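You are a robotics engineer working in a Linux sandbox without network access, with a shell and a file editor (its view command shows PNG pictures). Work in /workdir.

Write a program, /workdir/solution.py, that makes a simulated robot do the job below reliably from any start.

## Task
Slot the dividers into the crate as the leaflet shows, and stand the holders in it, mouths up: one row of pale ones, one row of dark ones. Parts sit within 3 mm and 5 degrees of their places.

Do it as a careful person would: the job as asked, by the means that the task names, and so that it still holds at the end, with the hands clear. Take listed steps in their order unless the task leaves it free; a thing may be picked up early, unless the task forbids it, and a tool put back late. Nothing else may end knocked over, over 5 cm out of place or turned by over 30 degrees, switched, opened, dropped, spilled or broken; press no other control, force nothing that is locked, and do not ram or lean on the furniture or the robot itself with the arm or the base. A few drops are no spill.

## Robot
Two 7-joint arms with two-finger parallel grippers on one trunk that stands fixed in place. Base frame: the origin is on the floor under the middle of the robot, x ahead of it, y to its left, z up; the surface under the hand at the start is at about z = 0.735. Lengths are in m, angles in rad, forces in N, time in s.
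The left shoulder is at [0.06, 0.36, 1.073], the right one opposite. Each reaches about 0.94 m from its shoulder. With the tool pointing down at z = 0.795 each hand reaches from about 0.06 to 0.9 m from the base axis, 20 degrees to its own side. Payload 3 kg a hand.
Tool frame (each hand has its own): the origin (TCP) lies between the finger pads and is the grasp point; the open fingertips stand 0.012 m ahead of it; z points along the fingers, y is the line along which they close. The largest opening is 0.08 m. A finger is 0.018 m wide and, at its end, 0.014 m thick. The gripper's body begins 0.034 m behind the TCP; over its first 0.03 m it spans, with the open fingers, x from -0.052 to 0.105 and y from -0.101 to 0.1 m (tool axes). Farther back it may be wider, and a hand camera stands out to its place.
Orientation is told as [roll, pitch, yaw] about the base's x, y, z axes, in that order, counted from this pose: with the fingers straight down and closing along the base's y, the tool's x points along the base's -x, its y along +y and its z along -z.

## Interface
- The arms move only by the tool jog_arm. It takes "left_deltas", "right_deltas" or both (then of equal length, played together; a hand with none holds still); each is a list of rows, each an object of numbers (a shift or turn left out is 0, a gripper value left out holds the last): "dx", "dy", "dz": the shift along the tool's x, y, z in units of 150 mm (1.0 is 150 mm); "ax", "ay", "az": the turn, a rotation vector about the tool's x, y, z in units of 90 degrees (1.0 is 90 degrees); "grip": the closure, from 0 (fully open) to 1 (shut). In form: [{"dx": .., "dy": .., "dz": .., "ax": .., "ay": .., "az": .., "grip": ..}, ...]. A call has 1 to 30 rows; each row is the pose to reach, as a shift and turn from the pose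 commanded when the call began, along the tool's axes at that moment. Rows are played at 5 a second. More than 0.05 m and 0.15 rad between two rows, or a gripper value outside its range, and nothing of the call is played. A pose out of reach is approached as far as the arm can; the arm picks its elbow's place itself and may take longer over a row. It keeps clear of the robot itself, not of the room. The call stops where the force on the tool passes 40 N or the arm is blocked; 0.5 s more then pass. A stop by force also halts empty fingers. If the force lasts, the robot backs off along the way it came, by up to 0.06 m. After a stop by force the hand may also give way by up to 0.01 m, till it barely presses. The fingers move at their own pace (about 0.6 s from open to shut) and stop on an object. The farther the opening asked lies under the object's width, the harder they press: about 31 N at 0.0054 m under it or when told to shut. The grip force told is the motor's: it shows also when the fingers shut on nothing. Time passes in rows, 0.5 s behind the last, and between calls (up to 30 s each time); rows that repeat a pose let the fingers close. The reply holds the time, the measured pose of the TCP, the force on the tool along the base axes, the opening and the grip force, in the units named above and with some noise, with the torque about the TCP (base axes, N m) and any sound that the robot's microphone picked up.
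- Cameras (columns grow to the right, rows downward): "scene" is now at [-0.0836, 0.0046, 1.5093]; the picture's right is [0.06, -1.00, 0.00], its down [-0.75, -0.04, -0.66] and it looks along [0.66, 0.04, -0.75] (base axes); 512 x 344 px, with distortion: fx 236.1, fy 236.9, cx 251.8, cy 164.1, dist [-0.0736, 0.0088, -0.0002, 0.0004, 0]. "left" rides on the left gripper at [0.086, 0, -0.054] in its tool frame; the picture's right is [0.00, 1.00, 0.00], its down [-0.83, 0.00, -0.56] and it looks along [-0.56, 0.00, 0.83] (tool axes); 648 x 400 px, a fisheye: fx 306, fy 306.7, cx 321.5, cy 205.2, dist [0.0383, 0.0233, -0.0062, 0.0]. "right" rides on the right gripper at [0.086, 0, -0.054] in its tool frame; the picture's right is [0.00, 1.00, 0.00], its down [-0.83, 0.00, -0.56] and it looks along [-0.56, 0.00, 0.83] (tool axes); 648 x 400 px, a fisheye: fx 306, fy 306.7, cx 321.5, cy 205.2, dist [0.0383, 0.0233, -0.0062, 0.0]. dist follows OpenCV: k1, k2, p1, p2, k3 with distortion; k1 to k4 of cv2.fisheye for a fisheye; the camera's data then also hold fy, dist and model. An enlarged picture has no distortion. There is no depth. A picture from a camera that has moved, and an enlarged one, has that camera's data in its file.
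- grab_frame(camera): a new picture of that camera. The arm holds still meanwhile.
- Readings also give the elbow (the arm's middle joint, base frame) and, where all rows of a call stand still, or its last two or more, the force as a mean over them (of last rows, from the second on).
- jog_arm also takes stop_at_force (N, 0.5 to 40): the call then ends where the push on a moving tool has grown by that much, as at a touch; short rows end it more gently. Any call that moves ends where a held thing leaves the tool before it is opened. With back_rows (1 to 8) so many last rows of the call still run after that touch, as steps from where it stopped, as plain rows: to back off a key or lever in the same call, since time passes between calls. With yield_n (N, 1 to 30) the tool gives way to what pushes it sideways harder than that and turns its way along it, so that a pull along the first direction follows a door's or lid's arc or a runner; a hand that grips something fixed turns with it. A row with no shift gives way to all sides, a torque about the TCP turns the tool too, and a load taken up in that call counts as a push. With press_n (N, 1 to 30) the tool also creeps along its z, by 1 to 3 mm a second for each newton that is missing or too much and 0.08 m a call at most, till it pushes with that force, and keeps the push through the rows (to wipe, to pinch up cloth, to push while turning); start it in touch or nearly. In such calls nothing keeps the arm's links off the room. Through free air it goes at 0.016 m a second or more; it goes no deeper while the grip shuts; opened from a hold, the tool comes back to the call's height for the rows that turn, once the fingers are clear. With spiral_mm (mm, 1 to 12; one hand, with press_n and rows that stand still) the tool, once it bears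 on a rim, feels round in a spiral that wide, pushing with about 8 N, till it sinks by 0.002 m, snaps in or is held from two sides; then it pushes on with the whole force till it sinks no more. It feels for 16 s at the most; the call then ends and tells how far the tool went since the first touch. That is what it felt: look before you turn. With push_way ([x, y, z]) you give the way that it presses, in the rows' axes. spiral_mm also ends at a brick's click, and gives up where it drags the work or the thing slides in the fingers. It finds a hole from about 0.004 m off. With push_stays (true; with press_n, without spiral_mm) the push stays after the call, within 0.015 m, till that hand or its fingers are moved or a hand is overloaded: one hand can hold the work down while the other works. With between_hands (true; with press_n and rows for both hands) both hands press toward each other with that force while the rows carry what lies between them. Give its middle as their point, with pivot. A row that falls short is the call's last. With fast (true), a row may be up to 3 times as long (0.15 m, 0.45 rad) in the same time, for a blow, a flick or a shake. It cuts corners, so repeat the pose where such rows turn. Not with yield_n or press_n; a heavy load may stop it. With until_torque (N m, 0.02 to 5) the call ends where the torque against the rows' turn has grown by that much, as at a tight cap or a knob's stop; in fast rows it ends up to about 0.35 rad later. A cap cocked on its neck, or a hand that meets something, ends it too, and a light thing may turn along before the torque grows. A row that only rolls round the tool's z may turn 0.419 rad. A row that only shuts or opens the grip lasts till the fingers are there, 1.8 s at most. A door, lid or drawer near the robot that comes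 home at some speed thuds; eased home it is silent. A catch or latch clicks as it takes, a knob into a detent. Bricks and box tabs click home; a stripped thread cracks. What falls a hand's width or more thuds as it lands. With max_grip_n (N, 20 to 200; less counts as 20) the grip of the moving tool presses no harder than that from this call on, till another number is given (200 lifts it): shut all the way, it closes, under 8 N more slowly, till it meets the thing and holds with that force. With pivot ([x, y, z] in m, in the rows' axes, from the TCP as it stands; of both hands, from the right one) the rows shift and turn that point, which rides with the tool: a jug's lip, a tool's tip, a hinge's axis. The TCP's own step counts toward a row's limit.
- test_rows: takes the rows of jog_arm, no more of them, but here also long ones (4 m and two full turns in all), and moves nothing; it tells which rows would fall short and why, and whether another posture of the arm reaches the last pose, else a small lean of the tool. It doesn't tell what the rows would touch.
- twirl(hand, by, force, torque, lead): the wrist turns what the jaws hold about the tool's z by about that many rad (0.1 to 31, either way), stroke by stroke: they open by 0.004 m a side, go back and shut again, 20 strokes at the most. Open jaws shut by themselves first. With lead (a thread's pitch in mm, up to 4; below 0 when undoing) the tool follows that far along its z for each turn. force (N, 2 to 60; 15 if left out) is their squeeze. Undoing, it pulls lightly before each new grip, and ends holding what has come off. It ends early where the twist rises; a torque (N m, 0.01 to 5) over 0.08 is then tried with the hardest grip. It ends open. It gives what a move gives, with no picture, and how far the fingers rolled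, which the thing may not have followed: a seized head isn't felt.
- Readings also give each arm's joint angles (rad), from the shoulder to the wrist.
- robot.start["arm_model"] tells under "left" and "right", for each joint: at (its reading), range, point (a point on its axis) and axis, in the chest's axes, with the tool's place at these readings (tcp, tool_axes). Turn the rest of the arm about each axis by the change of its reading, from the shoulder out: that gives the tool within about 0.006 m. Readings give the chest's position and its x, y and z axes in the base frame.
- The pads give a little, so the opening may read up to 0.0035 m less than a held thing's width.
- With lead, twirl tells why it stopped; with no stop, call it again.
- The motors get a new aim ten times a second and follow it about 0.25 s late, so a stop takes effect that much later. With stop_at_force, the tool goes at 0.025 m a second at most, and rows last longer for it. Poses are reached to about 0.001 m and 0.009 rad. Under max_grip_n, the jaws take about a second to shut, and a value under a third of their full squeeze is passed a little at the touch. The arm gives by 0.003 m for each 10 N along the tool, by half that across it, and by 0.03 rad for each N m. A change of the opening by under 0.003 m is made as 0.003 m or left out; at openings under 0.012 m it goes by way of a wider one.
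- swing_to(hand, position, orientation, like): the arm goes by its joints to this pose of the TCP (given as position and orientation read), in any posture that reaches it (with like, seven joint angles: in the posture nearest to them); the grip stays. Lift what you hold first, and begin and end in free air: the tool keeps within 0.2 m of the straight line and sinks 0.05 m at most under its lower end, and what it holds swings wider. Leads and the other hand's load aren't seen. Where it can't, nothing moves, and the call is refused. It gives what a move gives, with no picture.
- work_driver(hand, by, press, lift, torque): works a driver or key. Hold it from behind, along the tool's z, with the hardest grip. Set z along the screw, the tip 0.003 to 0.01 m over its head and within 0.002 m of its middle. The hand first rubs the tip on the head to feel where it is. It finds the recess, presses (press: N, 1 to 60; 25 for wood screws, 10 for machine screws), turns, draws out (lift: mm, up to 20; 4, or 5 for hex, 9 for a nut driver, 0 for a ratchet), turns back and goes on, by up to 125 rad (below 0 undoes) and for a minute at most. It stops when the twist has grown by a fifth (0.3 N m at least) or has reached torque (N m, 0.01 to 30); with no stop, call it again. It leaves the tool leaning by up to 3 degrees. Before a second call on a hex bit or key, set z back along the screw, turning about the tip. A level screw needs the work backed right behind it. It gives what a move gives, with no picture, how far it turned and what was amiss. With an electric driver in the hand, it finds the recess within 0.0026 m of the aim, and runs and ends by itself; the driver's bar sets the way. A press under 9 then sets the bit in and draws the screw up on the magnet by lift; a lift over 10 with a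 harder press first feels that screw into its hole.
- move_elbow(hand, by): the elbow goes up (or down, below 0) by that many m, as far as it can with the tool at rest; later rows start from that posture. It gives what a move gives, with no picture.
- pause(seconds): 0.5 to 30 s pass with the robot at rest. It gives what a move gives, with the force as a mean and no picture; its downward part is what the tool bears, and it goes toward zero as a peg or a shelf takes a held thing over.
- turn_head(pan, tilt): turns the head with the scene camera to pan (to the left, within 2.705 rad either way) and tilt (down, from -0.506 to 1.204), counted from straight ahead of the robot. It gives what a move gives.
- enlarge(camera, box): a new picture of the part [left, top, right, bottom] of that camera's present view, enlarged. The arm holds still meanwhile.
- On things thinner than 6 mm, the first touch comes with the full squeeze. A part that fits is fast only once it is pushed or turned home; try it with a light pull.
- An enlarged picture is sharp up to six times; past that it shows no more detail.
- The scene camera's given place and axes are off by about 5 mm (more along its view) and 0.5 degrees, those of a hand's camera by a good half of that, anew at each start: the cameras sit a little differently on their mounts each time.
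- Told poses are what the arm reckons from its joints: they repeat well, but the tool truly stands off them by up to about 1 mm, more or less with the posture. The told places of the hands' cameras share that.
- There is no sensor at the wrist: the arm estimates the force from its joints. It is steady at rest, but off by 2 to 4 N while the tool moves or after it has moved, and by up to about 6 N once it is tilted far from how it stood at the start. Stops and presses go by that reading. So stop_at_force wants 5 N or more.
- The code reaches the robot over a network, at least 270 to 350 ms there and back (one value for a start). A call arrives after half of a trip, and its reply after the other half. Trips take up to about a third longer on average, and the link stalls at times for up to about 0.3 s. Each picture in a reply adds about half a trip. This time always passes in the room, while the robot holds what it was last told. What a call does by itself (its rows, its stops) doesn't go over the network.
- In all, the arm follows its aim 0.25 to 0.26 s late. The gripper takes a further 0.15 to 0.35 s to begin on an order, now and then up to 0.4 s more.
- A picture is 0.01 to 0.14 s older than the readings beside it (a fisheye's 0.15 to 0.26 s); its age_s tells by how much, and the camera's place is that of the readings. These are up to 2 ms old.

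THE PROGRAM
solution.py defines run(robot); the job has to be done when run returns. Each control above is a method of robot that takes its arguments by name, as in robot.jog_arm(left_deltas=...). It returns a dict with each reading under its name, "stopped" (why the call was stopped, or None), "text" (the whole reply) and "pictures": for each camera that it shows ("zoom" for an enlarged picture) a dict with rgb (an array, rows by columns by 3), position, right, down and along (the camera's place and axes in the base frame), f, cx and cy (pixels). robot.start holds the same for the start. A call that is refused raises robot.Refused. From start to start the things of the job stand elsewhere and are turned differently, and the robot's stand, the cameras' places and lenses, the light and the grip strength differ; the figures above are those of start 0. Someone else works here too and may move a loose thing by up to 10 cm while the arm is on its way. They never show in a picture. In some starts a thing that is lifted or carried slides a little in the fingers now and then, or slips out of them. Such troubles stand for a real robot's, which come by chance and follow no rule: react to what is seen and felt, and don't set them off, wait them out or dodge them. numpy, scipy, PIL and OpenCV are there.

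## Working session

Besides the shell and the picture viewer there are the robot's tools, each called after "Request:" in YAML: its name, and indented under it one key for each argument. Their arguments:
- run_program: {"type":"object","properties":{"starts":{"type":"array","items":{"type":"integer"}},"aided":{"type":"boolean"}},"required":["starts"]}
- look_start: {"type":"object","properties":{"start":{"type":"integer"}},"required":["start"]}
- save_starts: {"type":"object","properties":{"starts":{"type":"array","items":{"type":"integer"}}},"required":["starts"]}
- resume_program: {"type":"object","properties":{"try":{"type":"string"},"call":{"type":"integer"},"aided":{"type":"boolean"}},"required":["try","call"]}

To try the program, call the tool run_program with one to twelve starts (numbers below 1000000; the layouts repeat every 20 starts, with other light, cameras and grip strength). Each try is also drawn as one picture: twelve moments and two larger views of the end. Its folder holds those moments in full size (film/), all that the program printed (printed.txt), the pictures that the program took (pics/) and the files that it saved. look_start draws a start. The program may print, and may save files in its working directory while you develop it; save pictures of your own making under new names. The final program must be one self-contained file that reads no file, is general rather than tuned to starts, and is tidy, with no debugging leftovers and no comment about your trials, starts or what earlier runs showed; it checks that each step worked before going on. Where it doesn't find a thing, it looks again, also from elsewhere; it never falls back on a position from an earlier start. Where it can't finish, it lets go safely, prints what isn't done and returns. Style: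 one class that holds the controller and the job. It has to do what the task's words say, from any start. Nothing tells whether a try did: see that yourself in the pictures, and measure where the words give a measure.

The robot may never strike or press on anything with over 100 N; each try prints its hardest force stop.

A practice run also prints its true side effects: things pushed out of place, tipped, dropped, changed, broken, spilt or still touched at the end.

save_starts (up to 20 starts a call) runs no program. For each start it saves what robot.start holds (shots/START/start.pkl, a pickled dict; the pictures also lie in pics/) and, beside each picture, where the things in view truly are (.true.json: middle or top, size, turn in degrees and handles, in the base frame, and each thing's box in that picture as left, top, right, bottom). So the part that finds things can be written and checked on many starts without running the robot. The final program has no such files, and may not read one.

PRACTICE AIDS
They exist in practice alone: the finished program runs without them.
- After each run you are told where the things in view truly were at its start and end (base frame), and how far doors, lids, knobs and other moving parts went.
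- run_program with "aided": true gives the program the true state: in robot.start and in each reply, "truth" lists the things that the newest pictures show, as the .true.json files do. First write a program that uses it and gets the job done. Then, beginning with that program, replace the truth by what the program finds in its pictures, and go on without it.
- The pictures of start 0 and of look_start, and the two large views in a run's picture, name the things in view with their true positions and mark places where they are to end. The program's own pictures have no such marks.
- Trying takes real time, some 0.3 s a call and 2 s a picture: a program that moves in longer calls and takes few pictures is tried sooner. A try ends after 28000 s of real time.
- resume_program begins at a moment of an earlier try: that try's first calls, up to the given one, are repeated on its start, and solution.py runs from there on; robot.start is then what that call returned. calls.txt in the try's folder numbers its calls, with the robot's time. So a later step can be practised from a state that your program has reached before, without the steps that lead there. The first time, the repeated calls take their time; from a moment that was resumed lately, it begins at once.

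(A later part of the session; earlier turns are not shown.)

View /workdir/tmp/m.png

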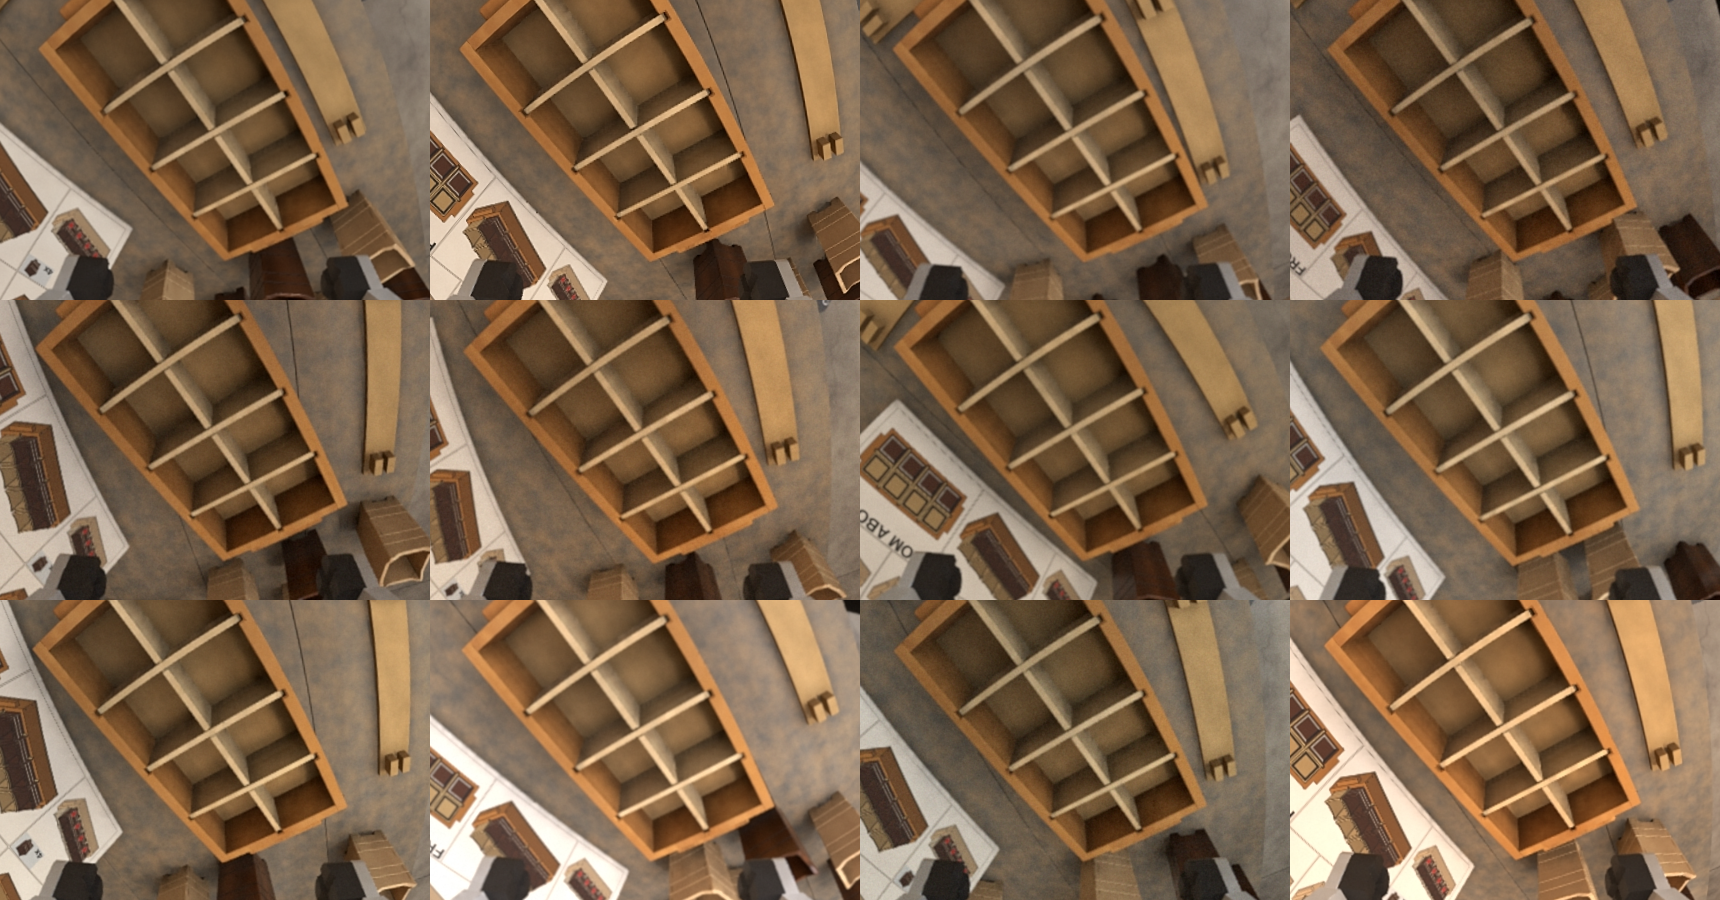

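```bash
cd /workdir && cat > t50.py <<'EOF'
import re,glob
from PIL import Image, ImageDraw
rows=[]
for s in range(76,88):
    d=f'/workdir/runs/030_start{s}'
    L=[l.split() for l in open(d+'/calls.txt')]
    code=''.join({'jog_arm':'j','grab_frame':'g','enlarge':'e','test_rows':'t'}.get(l[3],'s') for l in L)
    fs=sorted([f for f in glob.glob(d+'/pics/*.png') if '/000_' not in f],key=lambda f:int(f.split('/')[-1].split('_')[0]))
    for m in list(re.finditer('e{6}',code))[2:]:
        a=m.start(); print(s,a+1,code[max(0,a-22):a],'|',code[a:a+42])
        n=sum(c in 'ge' for c in code[:a])
        before=[f for f in fs[:n] if 'zoom' not in f][-1]
        after=[f for f in fs[n+8:] if 'zoom' not in f][0]
        pair=Image.new('RGB',(648,200))
        for k,f in enumerate((before,after)): pair.paste(Image.open(f).convert('RGB').resize((324,200)),(324*k,0))
        ImageDraw.Draw(pair).text((4,4),f'{s} @{a+1}',fill=(255,255,0)); rows.append(pair)
m=Image.new('RGB',(3*654,4*204))
for k,im in enumerate(rows): m.paste(im,(k%3*654,k//3*204))
m.save('/workdir/tmp/m.png')
EOF
python3 t50.py
```

```text
76 371 geejgeejgeejjgtjgjjjjj | eeeeeeggjtjgjjjjjgeejgeejgeejgeejjgjgjgjj
77 48 jjeeeeeeggjtjgejjjjjjj | eeeeeeggjtjgejjjjjgeejgeejgeejgeejgeejgeej
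77 373 ejgeejgeejjgtjgjjjjjjj | eeeeeeggjtjgjjjjjgeejgeejgeejgeejgeejjgtjg
78 259 ejgeejgeejjgtjgjjjjjjj | eeeeeeggjtjgjjjjjgeejgeejgeejgeejjgtjgjjjj
80 319 jgeejgeejjgjtjgjjjjjjj | eeeeeeggjtjgjjjjjgeejgeejgeejgeejgeejjgjtj
81 50 eeeeeeggjtjgejjjjjjjjj | eeeeeeggjtjgejjjjjgeejgeejgeejgeejgeejjgjt
81 250 eejgeejjgjtjgjjjjjjjjj | eeeeeeggjjgjgjgjjejtjgejjjjjjgeejjjjjgttjj
84 261 ejgeejgeejjgtjgjjjjjjj | eeeeeeggjtjgjjjjjgeejgeejgeejjgjstjgjjjjjg
84 359 geejgeejjgtjgjjjjjjjjj | eeeeeeggjjgjgjgjjejtjgejjjjjjgeejjjjjgtjjg
86 119 jgeejjgtjjgejjjjjjjjjs | eeeeeeggjtjgejjjjjgeejgeejgeejgeejgeejgeej
86 242 jgeejgeejjgjtjgjjjjjjj | eeeeeeggjtjgjjjjjgeejgeejgeejgeejgeejjgjtj
```

View /workdir/tmp/m.png

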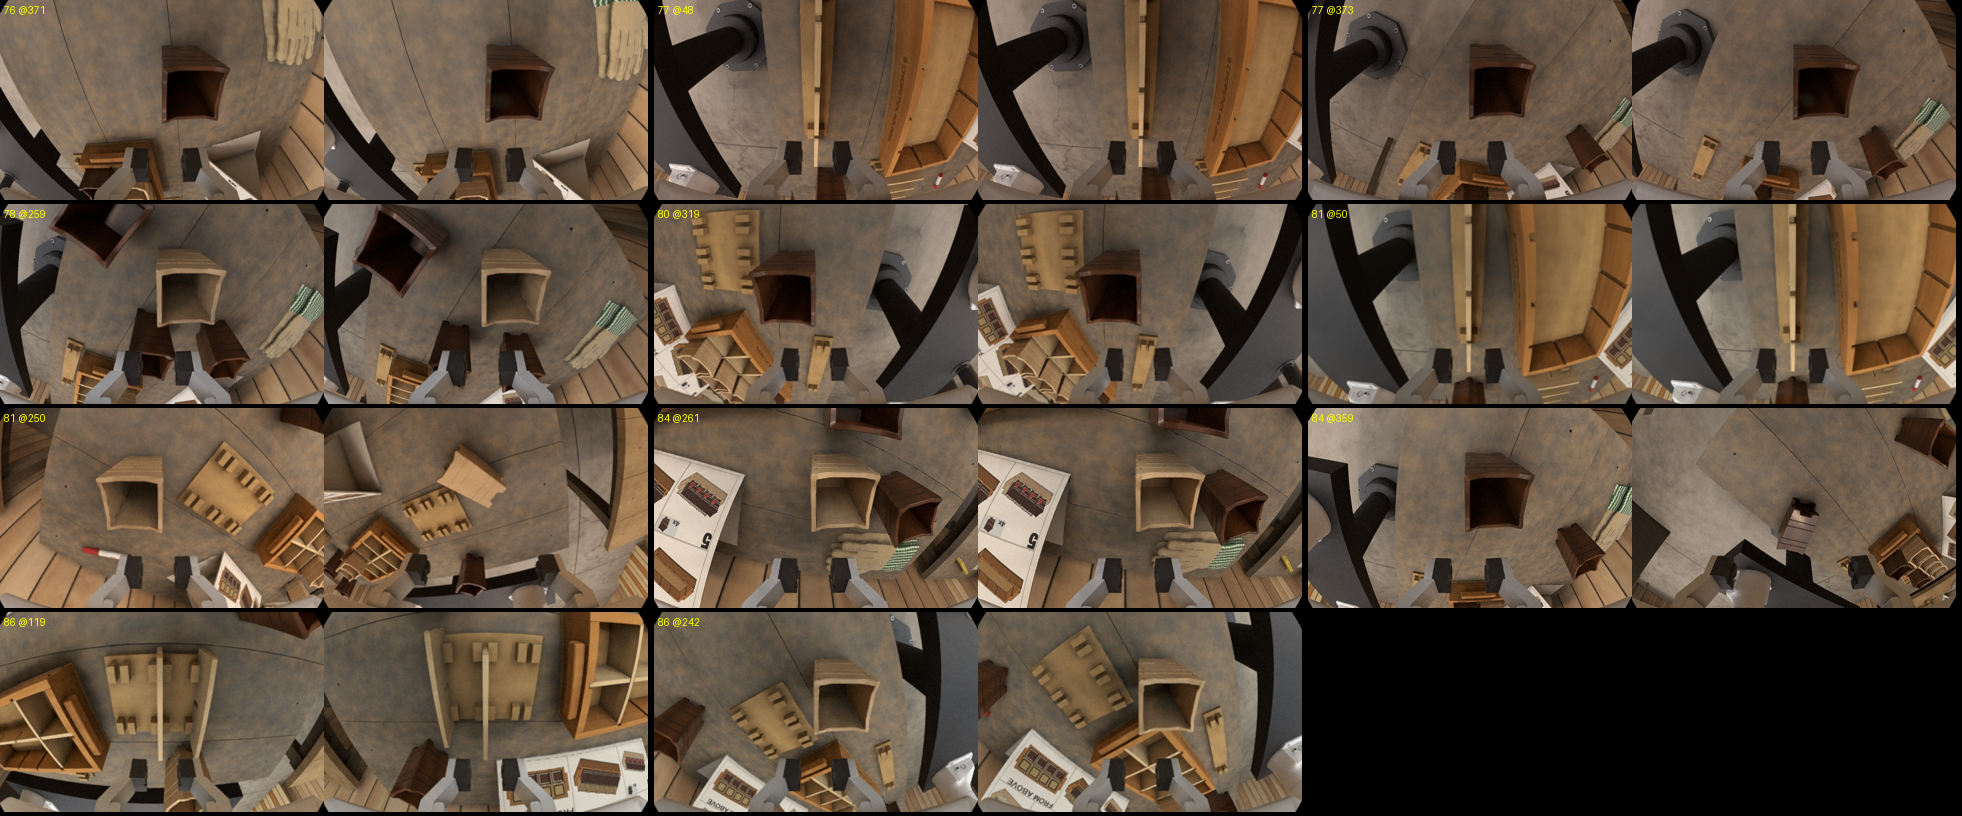

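Request:
run_program:
  starts: [88,89,90,91,92,93,94,95,96,97,98,99]

```text
start 88: the program ran to its end; ended at 748 s after 413 calls; force stops 0; side effects: none; picture: runs/031_start88/film.png
truly, at the start (base frame, m): carrying crate middle [0.615, -0.005, 0.77], turned -98.0 degrees; long divider middle [0.435, 0.0, 0.772], turned -90.0 degrees; short divider middle [0.64, -0.25, 0.772], turned 0.0 degrees; short divider middle [0.64, -0.305, 0.772], turned 0.0 degrees; short divider middle [0.64, -0.36, 0.772], turned 0.0 degrees; bare holder middle [0.578, 0.28, 0.794], turned 70.0 degrees; bare holder middle [0.567, 0.465, 0.794], turned 82.0 degrees; bare holder middle [0.681, 0.302, 0.794], turned -101.0 degrees; bare holder middle [0.497, -0.327, 0.794], turned -82.0 degrees; stained holder middle [0.445, 0.495, 0.794], turned -92.0 degrees; stained holder middle [0.798, 0.356, 0.794], turned 84.0 degrees; stained holder middle [0.714, 0.465, 0.794], turned 100.0 degrees; stained holder middle [0.683, -0.445, 0.794], turned -106.0 degrees
truly, at the end (base frame, m): carrying crate middle [0.615, -0.005, 0.77], turned -98.0 degrees; long divider middle [0.615, -0.005, 0.772], turned -98.0 degrees; short divider middle [0.604, -0.08, 0.772], turned -8.0 degrees; short divider middle [0.616, -0.005, 0.772], turned -8.0 degrees; short divider middle [0.627, 0.07, 0.772], turned -8.0 degrees; bare holder middle [0.669, 0.102, 0.802], turned 82.0 degrees; bare holder middle [0.647, -0.048, 0.802], turned 81.0 degrees; bare holder middle [0.658, 0.027, 0.802], turned -98.0 degrees; bare holder middle [0.638, -0.124, 0.802], turned -98.0 degrees; stained holder middle [0.594, 0.114, 0.802], turned -98.0 degrees; stained holder middle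 [0.572, -0.036, 0.802], turned 81.0 degrees; stained holder middle [0.582, 0.04, 0.802], turned 82.0 degrees; stained holder middle [0.561, -0.113, 0.802], turned -98.0 degrees
Done: the dividers and both rows of holders are in the crate.

start 89: the program ran to its end; ended at 703 s after 386 calls; force stops 0; side effects: none; picture: runs/031_start89/film.png
truly, at the start (base frame, m): carrying crate middle [0.457, 0.002, 0.77], turned -87.0 degrees; long divider middle [0.285, 0.0, 0.772], turned -90.0 degrees; short divider middle [0.49, -0.25, 0.772], turned 0.0 degrees; short divider middle [0.49, -0.305, 0.772], turned 0.0 degrees; short divider middle [0.49, -0.36, 0.772], turned 0.0 degrees; bare holder middle [0.411, 0.492, 0.794], turned -66.0 degrees; bare holder middle [0.305, 0.243, 0.794], turned -1.0 degrees; bare holder middle [0.625, 0.201, 0.794], turned -92.0 degrees; bare holder middle [0.402, -0.451, 0.794], turned 22.0 degrees; stained holder middle [0.344, 0.369, 0.794], turned -60.0 degrees; stained holder middle [0.505, 0.26, 0.794], turned -54.0 degrees; stained holder middle [0.609, 0.42, 0.794], turned -29.0 degrees; stained holder middle [0.325, -0.273, 0.794], turned -35.0 degrees; leaflet middle [0.74, -0.091, 0.868], turned -82.0 degrees; work gloves middle [0.803, 0.448, 0.748], turned -78.0 degrees
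truly, at the end (base frame, m): carrying crate middle [0.457, 0.002, 0.77], turned -87.0 degrees; long divider middle [0.457, 0.002, 0.772], turned -87.0 degrees; short divider middle [0.462, -0.074, 0.772], turned -177.0 degrees; short divider middle [0.458, 0.003, 0.772], turned -177.0 degrees; short divider middle [0.454, 0.078, 0.772], turned -177.0 degrees; bare holder middle [0.497, -0.033, 0.802], turned -177.0 degrees; bare holder middle [0.489, 0.118, 0.802], turned -88.0 degrees; bare holder middle [0.493, 0.042, 0.802], turned -87.0 degrees; bare holder middle [0.501, -0.11, 0.802], turned 93.0 degrees; stained holder middle [0.416, 0.038, 0.802], turned -177.0 degrees; stained holder middle [0.413, 0.115, 0.802], turned -87.0 degrees; stained holder middle [0.421, -0.038, 0.802], turned -87.0 degrees; stained holder middle [0.425, -0.114, 0.802], turned -177.0 degrees
Done: the dividers and both rows of holders are in the crate.

start 90: the program ran to its end; ended at 1099 s after 550 calls; force stops 0; side effects: none; picture: runs/031_start90/film.png
truly, at the start (base frame, m): carrying crate middle [0.484, -0.019, 0.77], turned -89.0 degrees; long divider middle [0.335, 0.0, 0.772], turned -90.0 degrees; short divider middle [0.54, -0.25, 0.772], turned 0.0 degrees; short divider middle [0.54, -0.305, 0.772], turned 0.0 degrees; short divider middle [0.54, -0.36, 0.772], turned 0.0 degrees; bare holder middle [0.321, 0.333, 0.794], turned 159.0 degrees; bare holder middle [0.465, 0.215, 0.794], turned -166.0 degrees; bare holder middle [0.469, 0.321, 0.794], turned -60.0 degrees; bare holder middle [0.428, -0.465, 0.794], turned -30.0 degrees; stained holder middle [0.442, 0.437, 0.794], turned -41.0 degrees; stained holder middle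 [0.667, 0.31, 0.794], turned -138.0 degrees; stained holder middle [0.586, 0.498, 0.794], turned 31.0 degrees; stained holder middle [0.334, -0.291, 0.794], turned 121.0 degrees; leaflet middle [0.789, -0.133, 0.868], turned -84.0 degrees; marker pen middle [0.84, -0.44, 0.744], turned -65.0 degrees
truly, at the end (base frame, m): carrying crate middle [0.484, -0.019, 0.77], turned -89.0 degrees; long divider middle [0.484, -0.019, 0.772], turned -89.0 degrees; short divider middle [0.484, -0.019, 0.772], turned 1.0 degrees; short divider middle [0.482, 0.056, 0.772], turned 1.0 degrees; bare holder middle [0.523, -0.057, 0.802], turned -179.0 degrees; bare holder middle [0.52, 0.096, 0.802], turned -179.0 degrees; bare holder middle [0.522, 0.019, 0.802], turned -89.0 degrees; bare holder middle [0.526, -0.133, 0.802], turned 91.0 degrees; stained holder middle [0.444, 0.094, 0.802], turned -89.0 degrees; stained holder middle [0.446, 0.019, 0.802], turned -179.0 degrees; stained holder middle [0.448, -0.057, 0.802], turned 1.0 degrees; stained holder middle [0.449, -0.134, 0.802], turned 1.0 degrees
Done: the dividers and both rows of holders are in the crate.

start 91: the program ran to its end; ended at 711 s after 391 calls; force stops 0; side effects: none; picture: runs/031_start91/film.png
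truly, at the start (base frame, m): carrying crate middle [0.513, -0.024, 0.77], turned -91.0 degrees; long divider middle [0.385, -0.05, 0.772], turned -90.0 degrees; short divider middle [0.59, -0.3, 0.772], turned 0.0 degrees; short divider middle [0.59, -0.355, 0.772], turned 0.0 degrees; short divider middle [0.59, -0.41, 0.772], turned 0.0 degrees; bare holder middle [0.36, 0.195, 0.794], turned 73.0 degrees; bare holder middle [0.525, 0.38, 0.794], turned -41.0 degrees; bare holder middle [0.715, 0.11, 0.794], turned -8.0 degrees; bare holder middle [0.404, -0.455, 0.794], turned -42.0 degrees; stained holder middle [0.38, 0.313, 0.794], turned 135.0 degrees; stained holder middle [0.575, 0.234, 0.794], turned -72.0 degrees; stained holder middle [0.716, 0.336, 0.794], turned -65.0 degrees; stained holder middle [0.677, -0.118, 0.794], turned 118.0 degrees; leaflet middle [0.87, -0.117, 0.868], turned -91.0 degrees; work gloves middle [0.902, 0.398, 0.748], turned -78.0 degrees
truly, at the end (base frame, m): carrying crate middle [0.513, -0.024, 0.77], turned -91.0 degrees; long divider middle [0.513, -0.024, 0.772], turned -91.0 degrees; short divider middle [0.512, -0.1, 0.772], turned -1.0 degrees; short divider middle [0.514, -0.024, 0.772], turned -1.0 degrees; short divider middle [0.515, 0.051, 0.772], turned -1.0 degrees; bare holder middle [0.554, 0.088, 0.802], turned -2.0 degrees; bare holder middle [0.553, 0.013, 0.802], turned -91.0 degrees; bare holder middle [0.551, -0.063, 0.802], turned -91.0 degrees; bare holder middle [0.55, -0.14, 0.802], turned 88.0 degrees; stained holder middle [0.476, 0.015, 0.802], turned 88.0 degrees; stained holder middle [0.477, 0.091, 0.802], turned -91.0 degrees; stained holder middle [0.475, -0.059, 0.802], turned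 -91.0 degrees; stained holder middle [0.473, -0.137, 0.802], turned 89.0 degrees
Done: the dividers and both rows of holders are in the crate.

start 92: the program ran to its end; ended at 744 s after 391 calls; force stops 0; side effects: none; picture: runs/031_start92/film.png
truly, at the start (base frame, m): carrying crate middle [0.555, 0.0, 0.77], turned -90.0 degrees; long divider middle [0.385, 0.0, 0.772], turned -90.0 degrees; short divider middle [0.59, -0.25, 0.772], turned 0.0 degrees; short divider middle [0.59, -0.305, 0.772], turned 0.0 degrees; short divider middle [0.59, -0.36, 0.772], turned 0.0 degrees; bare holder middle [0.393, 0.25, 0.794], turned 117.0 degrees; bare holder middle [0.713, 0.066, 0.794], turned 175.0 degrees; bare holder middle [0.688, 0.31, 0.794], turned 95.0 degrees; bare holder middle [0.531, -0.438, 0.794], turned 166.0 degrees; stained holder middle [0.435, 0.358, 0.794], turned -180.0 degrees; stained holder middle [0.532, 0.244, 0.794], turned 132.0 degrees; stained holder middle [0.549, 0.422, 0.794], turned 99.0 degrees; stained holder middle [0.427, -0.256, 0.794], turned -98.0 degrees
truly, at the end (base frame, m): carrying crate middle [0.555, 0.0, 0.77], turned -90.0 degrees; long divider middle [0.556, 0.0, 0.772], turned -90.0 degrees; short divider middle [0.556, -0.076, 0.772], turned 180.0 degrees; short divider middle [0.556, 0.0, 0.772], turned 180.0 degrees; short divider middle [0.556, 0.076, 0.772], turned -180.0 degrees; bare holder middle [0.592, 0.114, 0.802], turned 180.0 degrees; bare holder middle [0.593, -0.037, 0.802], turned -90.0 degrees; bare holder middle [0.593, 0.038, 0.802], turned 90.0 degrees; bare holder middle [0.594, -0.115, 0.802], turned -179.0 degrees; stained holder middle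 [0.517, 0.038, 0.802], turned 90.0 degrees; stained holder middle [0.517, 0.115, 0.802], turned 90.0 degrees; stained holder middle [0.517, -0.037, 0.802], turned 90.0 degrees; stained holder middle [0.518, -0.114, 0.802], turned 0.0 degrees
Done: the dividers and both rows of holders are in the crate.

start 93: the program ran to its end; ended at 727 s after 406 calls; force stops 0; side effects: none; picture: runs/031_start93/film.png
truly, at the start (base frame, m): carrying crate middle [0.62, 0.132, 0.77], turned -86.0 degrees; long divider middle [0.435, 0.15, 0.772], turned -90.0 degrees; short divider middle [0.64, -0.1, 0.772], turned 0.0 degrees; short divider middle [0.64, -0.155, 0.772], turned 0.0 degrees; short divider middle [0.64, -0.21, 0.772], turned 0.0 degrees; bare holder middle [0.44, 0.42, 0.794], turned 129.0 degrees; bare holder middle [0.566, 0.368, 0.794], turned -97.0 degrees; bare holder middle [0.723, 0.432, 0.794], turned 7.0 degrees; bare holder middle [0.441, -0.268, 0.794], turned 40.0 degrees; stained holder middle [0.669, 0.539, 0.794], turned -51.0 degrees; stained holder middle [0.52, 0.587, 0.794], turned -6.0 degrees; stained holder middle [0.415, 0.558, 0.794], turned 160.0 degrees; stained holder middle [0.44, -0.088, 0.794], turned 169.0 degrees
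truly, at the end (base frame, m): carrying crate middle [0.621, 0.132, 0.77], turned -86.0 degrees; long divider middle [0.621, 0.132, 0.772], turned -86.0 degrees; short divider middle [0.626, 0.057, 0.772], turned 4.0 degrees; short divider middle [0.621, 0.132, 0.772], turned 4.0 degrees; short divider middle [0.615, 0.208, 0.772], turned 4.0 degrees; bare holder middle [0.657, 0.172, 0.802], turned 94.0 degrees; bare holder middle [0.651, 0.249, 0.802], turned -86.0 degrees; bare holder middle [0.661, 0.098, 0.802], turned 3.0 degrees; bare holder middle [0.668, 0.021, 0.802], turned 94.0 degrees; stained holder middle [0.586, 0.093, 0.802], turned -86.0 degrees; stained holder middle [0.58, 0.167, 0.802], turned -86.0 degrees; stained holder middle [0.574, 0.244, 0.802], turned -176.0 degrees; stained holder middle [0.591, 0.016, 0.802], turned -176.0 degrees
Done: the dividers and both rows of holders are in the crate.

start 94: the program ran to its end; ended at 1153 s after 485 calls; force stops 0; side effects: none; picture: runs/031_start94/film.png
truly, at the start (base frame, m): carrying crate middle [0.571, 0.11, 0.77], turned -102.0 degrees; long divider middle [0.385, 0.1, 0.772], turned -90.0 degrees; short divider middle [0.59, -0.15, 0.772], turned 0.0 degrees; short divider middle [0.59, -0.205, 0.772], turned 0.0 degrees; short divider middle [0.59, -0.26, 0.772], turned 0.0 degrees; bare holder middle [0.364, 0.329, 0.794], turned 12.0 degrees; bare holder middle [0.731, 0.493, 0.794], turned -34.0 degrees; bare holder middle [0.605, 0.457, 0.794], turned -20.0 degrees; bare holder middle [0.634, -0.359, 0.794], turned -11.0 degrees; stained holder middle [0.416, 0.445, 0.794], turned -156.0 degrees; stained holder middle [0.522, 0.355, 0.794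], turned -86.0 degrees; stained holder middle [0.365, 0.569, 0.794], turned -91.0 degrees; stained holder middle [0.434, -0.161, 0.794], turned 9.0 degrees; leaflet middle [0.865, 0.004, 0.868], turned -80.0 degrees
truly, at the end (base frame, m): carrying crate middle [0.572, 0.11, 0.77], turned -102.0 degrees; long divider middle [0.572, 0.11, 0.772], turned -102.0 degrees; short divider middle [0.556, 0.036, 0.772], turned -12.0 degrees; short divider middle [0.588, 0.185, 0.772], turned 168.0 degrees; bare holder middle [0.633, 0.213, 0.802], turned -103.0 degrees; bare holder middle [0.602, 0.065, 0.802], turned -102.0 degrees; bare holder middle [0.617, 0.14, 0.802], turned -102.0 degrees; bare holder middle [0.585, -0.009, 0.802], turned -12.0 degrees; stained holder middle [0.542, 0.157, 0.802], turned 168.0 degrees; stained holder middle [0.558, 0.23, 0.802], turned -12.0 degrees; stained holder middle [0.527, 0.082, 0.802], turned 168.0 degrees; stained holder middle [0.511, 0.006, 0.802], turned -12.0 degrees
Done: the dividers and both rows of holders are in the crate.

start 95: the program ran to its end; ended at 716 s after 392 calls; force stops 0; side effects: none; picture: runs/031_start95/film.png
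truly, at the start (base frame, m): carrying crate middle [0.508, 0.088, 0.77], turned 81.0 degrees; long divider middle [0.335, 0.1, 0.772], turned -90.0 degrees; short divider middle [0.54, -0.15, 0.772], turned 0.0 degrees; short divider middle [0.54, -0.205, 0.772], turned 0.0 degrees; short divider middle [0.54, -0.26, 0.772], turned 0.0 degrees; bare holder middle [0.342, 0.341, 0.794], turned -15.0 degrees; bare holder middle [0.477, 0.493, 0.794], turned -118.0 degrees; bare holder middle [0.732, 0.314, 0.794], turned 9.0 degrees; bare holder middle [0.357, -0.28, 0.794], turned 25.0 degrees; stained holder middle [0.368, 0.504, 0.794], turned -22.0 degrees; stained holder middle [0.568, 0.361, 0.794], turned -178.0 degrees; stained holder middle [0.639, 0.56, 0.794], turned -158.0 degrees; stained holder middle [0.335, -0.174, 0.794], turned 18.0 degrees; leaflet middle [0.784, -0.008, 0.868], turned -104.0 degrees; marker pen middle [0.84, -0.34, 0.744], turned -65.0 degrees
truly, at the end (base frame, m): carrying crate middle [0.508, 0.088, 0.77], turned 81.0 degrees; long divider middle [0.508, 0.088, 0.772], turned -99.0 degrees; short divider middle [0.495, 0.013, 0.772], turned 171.0 degrees; short divider middle [0.521, 0.163, 0.772], turned -9.0 degrees; bare holder middle [0.565, 0.193, 0.802], turned -10.0 degrees; bare holder middle [0.552, 0.119, 0.802], turned 171.0 degrees; bare holder middle [0.54, 0.045, 0.802], turned -9.0 degrees; bare holder middle [0.526, -0.031, 0.802], turned -9.0 degrees; stained holder middle [0.476, 0.131, 0.802], turned -100.0 degrees; stained holder middle [0.488, 0.206, 0.802], turned -99.0 degrees; stained holder middle [0.465, 0.056, 0.802], turned 171.0 degrees; stained holder middle [0.452, -0.019, 0.802], turned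 81.0 degrees
Done: the dividers and both rows of holders are in the crate.

start 96: the program ran to its end; ended at 716 s after 392 calls; force stops 0; side effects: none; picture: runs/031_start96/film.png
truly, at the start (base frame, m): carrying crate middle [0.512, 0.061, 0.77], turned -90.0 degrees; long divider middle [0.385, 0.05, 0.772], turned -90.0 degrees; short divider middle [0.59, -0.2, 0.772], turned 0.0 degrees; short divider middle [0.59, -0.255, 0.772], turned 0.0 degrees; short divider middle [0.59, -0.31, 0.772], turned 0.0 degrees; bare holder middle [0.419, 0.308, 0.794], turned -163.0 degrees; bare holder middle [0.517, 0.501, 0.794], turned -71.0 degrees; bare holder middle [0.736, 0.274, 0.794], turned 101.0 degrees; bare holder middle [0.442, -0.396, 0.794], turned 170.0 degrees; stained holder middle [0.397, 0.477, 0.794], turned 57.0 degrees; stained holder middle [0.561, 0.308, 0.794], turned 47.0 degrees; stained holder middle [0.679, 0.401, 0.794], turned -97.0 degrees; stained holder middle [0.442, -0.285, 0.794], turned 71.0 degrees; leaflet middle [0.843, -0.038, 0.868], turned -81.0 degrees
truly, at the end (base frame, m): carrying crate middle [0.512, 0.061, 0.77], turned -90.0 degrees; long divider middle [0.511, 0.061, 0.772], turned -90.0 degrees; short divider middle [0.511, -0.015, 0.772], turned 0.0 degrees; short divider middle [0.511, 0.061, 0.772], turned 180.0 degrees; short divider middle [0.511, 0.137, 0.772], turned 180.0 degrees; bare holder middle [0.55, 0.176, 0.802], turned 90.0 degrees; bare holder middle [0.549, 0.1, 0.802], turned 180.0 degrees; bare holder middle [0.55, 0.023, 0.802], turned 90.0 degrees; bare holder middle [0.549, -0.053, 0.802], turned 180.0 degrees; stained holder middle [0.475,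 0.099, 0.802], turned -90.0 degrees; stained holder middle [0.473, 0.175, 0.802], turned -180.0 degrees; stained holder middle [0.473, 0.023, 0.802], turned -90.0 degrees; stained holder middle [0.475, -0.052, 0.802], turned 90.0 degrees
Done: the dividers and both rows of holders are in the crate.

start 97: the program ran to its end; ended at 690 s after 380 calls; force stops 0; side effects: none; picture: runs/031_start97/film.png
truly, at the start (base frame, m): carrying crate middle [0.693, 0.022, 0.77], turned -82.0 degrees; long divider middle [0.485, 0.05, 0.772], turned -90.0 degrees; short divider middle [0.69, -0.2, 0.772], turned 0.0 degrees; short divider middle [0.69, -0.255, 0.772], turned 0.0 degrees; short divider middle [0.69, -0.31, 0.772], turned 0.0 degrees; bare holder middle [0.49, 0.308, 0.794], turned -76.0 degrees; bare holder middle [0.586, 0.412, 0.794], turned -81.0 degrees; bare holder middle [0.656, 0.523, 0.794], turned -112.0 degrees; bare holder middle [0.522, -0.334, 0.794], turned -155.0 degrees; stained holder middle [0.481, 0.435, 0.794], turned 33.0 degrees; stained holder middle [0.68, 0.3, 0.794], turned -48.0 degrees; stained holder middle [0.843, 0.419, 0.794], turned -92.0 degrees; stained holder middle [0.519, -0.236, 0.794], turned -93.0 degrees
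truly, at the end (base frame, m): carrying crate middle [0.693, 0.022, 0.77], turned -82.0 degrees; long divider middle [0.693, 0.022, 0.772], turned -82.0 degrees; short divider middle [0.683, 0.098, 0.772], turned -172.0 degrees; bare holder middle [0.716, 0.141, 0.802], turned -82.0 degrees; bare holder middle [0.725, 0.066, 0.802], turned -173.0 degrees; bare holder middle [0.737, -0.01, 0.802], turned -172.0 degrees; bare holder middle [0.747, -0.087, 0.802], turned -172.0 degrees; stained holder middle [0.65, 0.055, 0.802], turned 8.0 degrees; stained holder middle [0.641, 0.131, 0.802], turned -82.0 degrees; stained holder middle [0.662, -0.02, 0.802], turned -82.0 degrees; stained holder middle [0.671, -0.096, 0.802], turned -82.0 degrees
Done: the dividers and both rows of holders are in the crate.

start 98: the program ran to its end; ended at 1224 s after 607 calls; force stops 0; side effects: none; picture: runs/031_start98/film.png
truly, at the start (base frame, m): carrying crate middle [0.51, 0.105, 0.77], turned -86.0 degrees; long divider middle [0.385, 0.15, 0.772], turned -90.0 degrees; short divider middle [0.59, -0.1, 0.772], turned 0.0 degrees; short divider middle [0.59, -0.155, 0.772], turned 0.0 degrees; short divider middle [0.59, -0.21, 0.772], turned 0.0 degrees; bare holder middle [0.417, 0.414, 0.794], turned 2.0 degrees; bare holder middle [0.499, 0.563, 0.794], turned -59.0 degrees; bare holder middle [0.697, 0.333, 0.794], turned 170.0 degrees; bare holder middle [0.382, -0.173, 0.794], turned 83.0 degrees; stained holder middle [0.382, 0.595, 0.794], turned 169.0 degrees; stained holder middle [0.518, 0.432, 0.794], turned -74.0 degrees; stained holder middle [0.655, 0.477, 0.794], turned -64.0 degrees; stained holder middle [0.639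, -0.319, 0.794], turned 177.0 degrees; leaflet middle [0.888, 0.135, 0.868], turned -85.0 degrees
truly, at the end (base frame, m): carrying crate middle [0.51, 0.104, 0.77], turned -86.0 degrees; long divider middle [0.51, 0.104, 0.772], turned -86.0 degrees; short divider middle [0.51, 0.104, 0.772], turned -176.0 degrees; short divider middle [0.515, 0.028, 0.772], turned 4.0 degrees; short divider middle [0.505, 0.18, 0.772], turned 4.0 degrees; bare holder middle [0.545, 0.145, 0.802], turned 3.0 degrees; bare holder middle [0.54, 0.221, 0.802], turned 3.0 degrees; bare holder middle [0.551, 0.067, 0.802], turned -86.0 degrees; bare holder middle [0.556, -0.007, 0.802], turned 94.0 degrees; stained holder middle [0.47, 0.14, 0.802], turned 94.0 degrees; stained holder middle [0.464, 0.216, 0.802], turned 4.0 degrees; stained holder middle [0.475, 0.064, 0.802], turned -86.0 degrees; stained holder middle [0.48, -0.012, 0.802], turned -176.0 degrees
Done: the dividers and both rows of holders are in the crate.

start 99: the program ran to its end; ended at 816 s after 461 calls; force stops 0; side effects: none; picture: runs/031_start99/film.png
truly, at the start (base frame, m): carrying crate middle [0.48, 0.051, 0.77], turned -88.0 degrees; long divider middle [0.335, 0.05, 0.772], turned -90.0 degrees; short divider middle [0.54, -0.2, 0.772], turned 0.0 degrees; short divider middle [0.54, -0.255, 0.772], turned 0.0 degrees; short divider middle [0.54, -0.31, 0.772], turned 0.0 degrees; bare holder middle [0.417, 0.303, 0.794], turned 143.0 degrees; bare holder middle [0.479, 0.438, 0.794], turned -156.0 degrees; bare holder middle [0.627, 0.279, 0.794], turned 91.0 degrees; bare holder middle [0.37, -0.4, 0.794], turned -30.0 degrees; stained holder middle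 [0.367, 0.507, 0.794], turned 102.0 degrees; stained holder middle [0.645, 0.11, 0.794], turned 99.0 degrees; stained holder middle [0.591, 0.439, 0.794], turned -164.0 degrees; stained holder middle [0.544, -0.42, 0.794], turned 19.0 degrees; leaflet middle [0.827, 0.109, 0.868], turned -98.0 degrees; work gloves middle [0.852, 0.498, 0.748], turned -78.0 degrees
truly, at the end (base frame, m): carrying crate middle [0.48, 0.052, 0.77], turned -88.0 degrees; long divider middle [0.48, 0.052, 0.772], turned -88.0 degrees; short divider middle [0.482, -0.024, 0.772], turned 2.0 degrees; short divider middle [0.48, 0.052, 0.772], turned 2.0 degrees; bare holder middle [0.514, 0.167, 0.802], turned 91.0 degrees; bare holder middle [0.52, 0.014, 0.802], turned -179.0 degrees; bare holder middle [0.517, 0.092, 0.802], turned 92.0 degrees; bare holder middle [0.521, -0.062, 0.802], turned 92.0 degrees; stained holder middle [0.441, 0.089, 0.802], turned 1.0 degrees; stained holder middle [0.439, 0.164, 0.802], turned 2.0 degrees; stained holder middle [0.444, 0.013, 0.802], turned -179.0 degrees; stained holder middle [0.445, -0.065, 0.802], turned 2.0 degrees
Done: the dividers and both rows of holders are in the crate.
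```

```bash
cd /workdir && cmp solution.py runs/031_start88/solution.py && echo same && python3 chk.py <<'EOF'
88: 615 -5 -98 | 615 -5 -98 | 604 -80 -8; 616 -5 -8; 627 70 -8 | 669 102 82; 647 -48 81; 658 27 -98; 638 -124 -98 | 594 114 -98; 572 -36 81; 582 40 82; 561 -113 -98
89: 457 2 -87 | 457 2 -87 | 462 -74 -177; 458 3 -177; 454 78 -177 | 497 -33 -177; 489 118 -88; 493 42 -87; 501 -110 93 | 416 38 -177; 413 115 -87; 421 -38 -87; 425 -114 -177
90: 484 -19 -89 | 484 -19 -89 | 484 -19 1; 482 56 1 | 523 -57 -179; 520 96 -179; 522 19 -89; 526 -133 91 | 444 94 -89; 446 19 -179; 448 -57 1; 449 -134 1
91: 513 -24 -91 | 513 -24 -91 | 512 -100 -1; 514 -24 -1; 515 51 -1 | 554 88 -2; 553 13 -91; 551 -63 -91; 550 -140 88 | 476 15 88; 477 91 -91; 475 -59 -91; 473 -137 89
92: 555 0 -90 | 556 0 -90 | 556 -76 180; 556 0 180; 556 76 -180 | 592 114 180; 593 -37 -90; 593 38 90; 594 -115 -179 | 517 38 90; 517 115 90; 517 -37 90; 518 -114 0
93: 621 132 -86 | 621 132 -86 | 626 57 4; 621 132 4; 615 208 4 | 657 172 94; 651 249 -86; 661 98 3; 668 21 94 | 586 93 -86; 580 167 -86; 574 244 -176; 591 16 -176
94: 572 110 -102 | 572 110 -102 | 556 36 -12; 588 185 168 | 633 213 -103; 602 65 -102; 617 140 -102; 585 -9 -12 | 542 157 168; 558 230 -12; 527 82 168; 511 6 -12
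95: 508 88 81 | 508 88 -99 | 495 13 171; 521 163 -9 | 565 193 -10; 552 119 171; 540 45 -9; 526 -31 -9 | 476 131 -100; 488 206 -99; 465 56 171; 452 -19 81
96: 512 61 -90 | 511 61 -90 | 511 -15 0; 511 61 180; 511 137 180 | 550 176 90; 549 100 180; 550 23 90; 549 -53 180 | 475 99 -90; 473 175 -180; 473 23 -90; 475 -52 90
97: 693 22 -82 | 693 22 -82 | 683 98 -172 | 716 141 -82; 725 66 -173; 737 -10 -172; 747 -87 -172 | 650 55 8; 641 131 -82; 662 -20 -82; 671 -96 -82
98: 510 104 -86 | 510 104 -86 | 510 104 -176; 515 28 4; 505 180 4 | 545 145 3; 540 221 3; 551 67 -86; 556 -7 94 | 470 140 94; 464 216 4; 475 64 -86; 480 -12 -176
99: 480 52 -88 | 480 52 -88 | 482 -24 2; 480 52 2 | 514 167 91; 520 14 -179; 517 92 92; 521 -62 92 | 441 89 1; 439 164 2; 444 13 -179; 445 -65 2
EOF
cat chk.py; echo ----; cat t49.py; echo ----; cat t50.py
```

```text
same
88 L1 0.0mm 0d | S3 1.4mm 0d | P4 1.5mm 1d | D4 2.2mm 1d
89 L1 0.0mm 0d | S3 1.4mm 0d | P4 1.0mm 1d | D4 1.1mm 0d
90 L1 0.0mm 0d | S2 1.2mm 0d | P4 2.1mm 0d | D4 1.5mm 0d
91 L1 0.0mm 0d | S3 1.2mm 0d | P4 1.7mm 1d | D4 2.4mm 1d
92 L1 1.0mm 0d | S3 1.0mm 0d | P4 1.4mm 1d | D4 1.0mm 0d
93 L1 0.0mm 0d | S3 0.9mm 0d | P4 1.4mm 1d | D4 1.6mm 0d
94 L1 0.0mm 0d | S2 0.7mm 0d | P4 0.7mm 1d | D4 2.1mm 0d
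95 L1 0.0mm 0d | S2 1.1mm 0d | P4 2.3mm 1d | D4 0.7mm 1d
96 L1 1.0mm 0d | S3 1.0mm 0d | P4 1.4mm 0d | D4 1.4mm 0d
97 L1 0.0mm 0d | S1 0.9mm 0d | P4 1.5mm 1d | D4 2.0mm 0d
98 L1 0.0mm 0d | S3 0.4mm 0d | P4 1.8mm 1d | D4 0.9mm 0d
99 L1 0.0mm 0d | S2 0.7mm 0d | P4 1.7mm 1d | D4 2.0mm 1d
"""stdin lines: start: cx cy yaw | L x y yaw | S x y yaw ; ... | H x y yaw ; ...   (mm, deg)"""
import sys,numpy as np
for line in sys.stdin:
    if not line.strip(): continue
    name,rest=line.split(':'); g=[[list(map(float,p.split())) for p in part.split(';') if p.strip()] for part in rest.split('|')]
    cx,cy,cw=g[0][0]; cw=(cw%180)-180; c,s=np.cos(np.radians(cw)),np.sin(np.radians(cw)); out=[]
    for kind,items,places,off,per in zip('LSPD',g[1:],([(0,0)],[(k*76,0) for k in (-1,0,1)],[(k*76,38) for k in (-1.5,-.5,.5,1.5)],[(k*76,-38) for k in (-1.5,-.5,.5,1.5)]),(0,90,0,0),(180,180,90,90)):
        e=[min(np.hypot((x-cx)*c+(y-cy)*s-a,-(x-cx)*s+(y-cy)*c-b) for a,b in places) for x,y,w in items]
        d=[abs((w-cw-off+per/2)%per-per/2) for x,y,w in items]
        out.append(f"{kind}{len(items)} {max(e,default=0):.1f}mm {max(d,default=0):.0f}d")
    print(name,' | '.join(out))
----
import re,glob,sys,json
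from PIL import Image
ims=[]
for s in range(76,88):
    d=f'/workdir/runs/030_start{s}'
    L=[l.split() for l in open(d+'/calls.txt')]
    code=''.join({'jog_arm':'j','grab_frame':'g','enlarge':'e','test_rows':'t'}.get(l[3],'j') for l in L)
    around=[(m.start()+1,L[m.start()][1]) for m in re.finditer('e{6}',code)]
    insp=[m.end() for m in re.finditer('gj+gj+g(?=j*t)',code) if m.end()>60]
    print(s,'look_around',around[2:],'inspect',insp, 'extra', {' '.join(l[4:]) for l in L if len(l)>4})
    k=insp[0]; npics=sum({'g':1,'e':1}.get(c,0) for c in code[:k])
    fs=sorted([f for f in glob.glob(d+'/pics/*.png') if '/000_' not in f],key=lambda f:int(f.split('/')[-1].split('_')[0]))
    ims.append(Image.open(fs[npics-1]).convert('RGB').crop((110,30,540,330)))
W,H=ims[0].size
m=Image.new('RGB',(4*W,3*H))
for k,im in enumerate(ims): m.paste(im,(k%4*W,k//4*H))
m.save('/workdir/tmp/m.png')
----
import re,glob
from PIL import Image, ImageDraw
rows=[]
for s in range(76,88):
    d=f'/workdir/runs/030_start{s}'
    L=[l.split() for l in open(d+'/calls.txt')]
    code=''.join({'jog_arm':'j','grab_frame':'g','enlarge':'e','test_rows':'t'}.get(l[3],'s') for l in L)
    fs=sorted([f for f in glob.glob(d+'/pics/*.png') if '/000_' not in f],key=lambda f:int(f.split('/')[-1].split('_')[0]))
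    for m in list(re.finditer('e{6}',code))[2:]:
        a=m.start(); print(s,a+1,code[max(0,a-22):a],'|',code[a:a+42])
        n=sum(c in 'ge' for c in code[:a])
        before=[f for f in fs[:n] if 'zoom' not in f][-1]
        after=[f for f in fs[n+8:] if 'zoom' not in f][0]
        pair=Image.new('RGB',(648,200))
        for k,f in enumerate((before,after)): pair.paste(Image.open(f).convert('RGB').resize((324,200)),(324*k,0))
        ImageDraw.Draw(pair).text((4,4),f'{s} @{a+1}',fill=(255,255,0)); rows.append(pair)
m=Image.new('RGB',(3*654,4*204))
for k,im in enumerate(rows): m.paste(im,(k%3*654,k//3*204))
m.save('/workdir/tmp/m.png')
```

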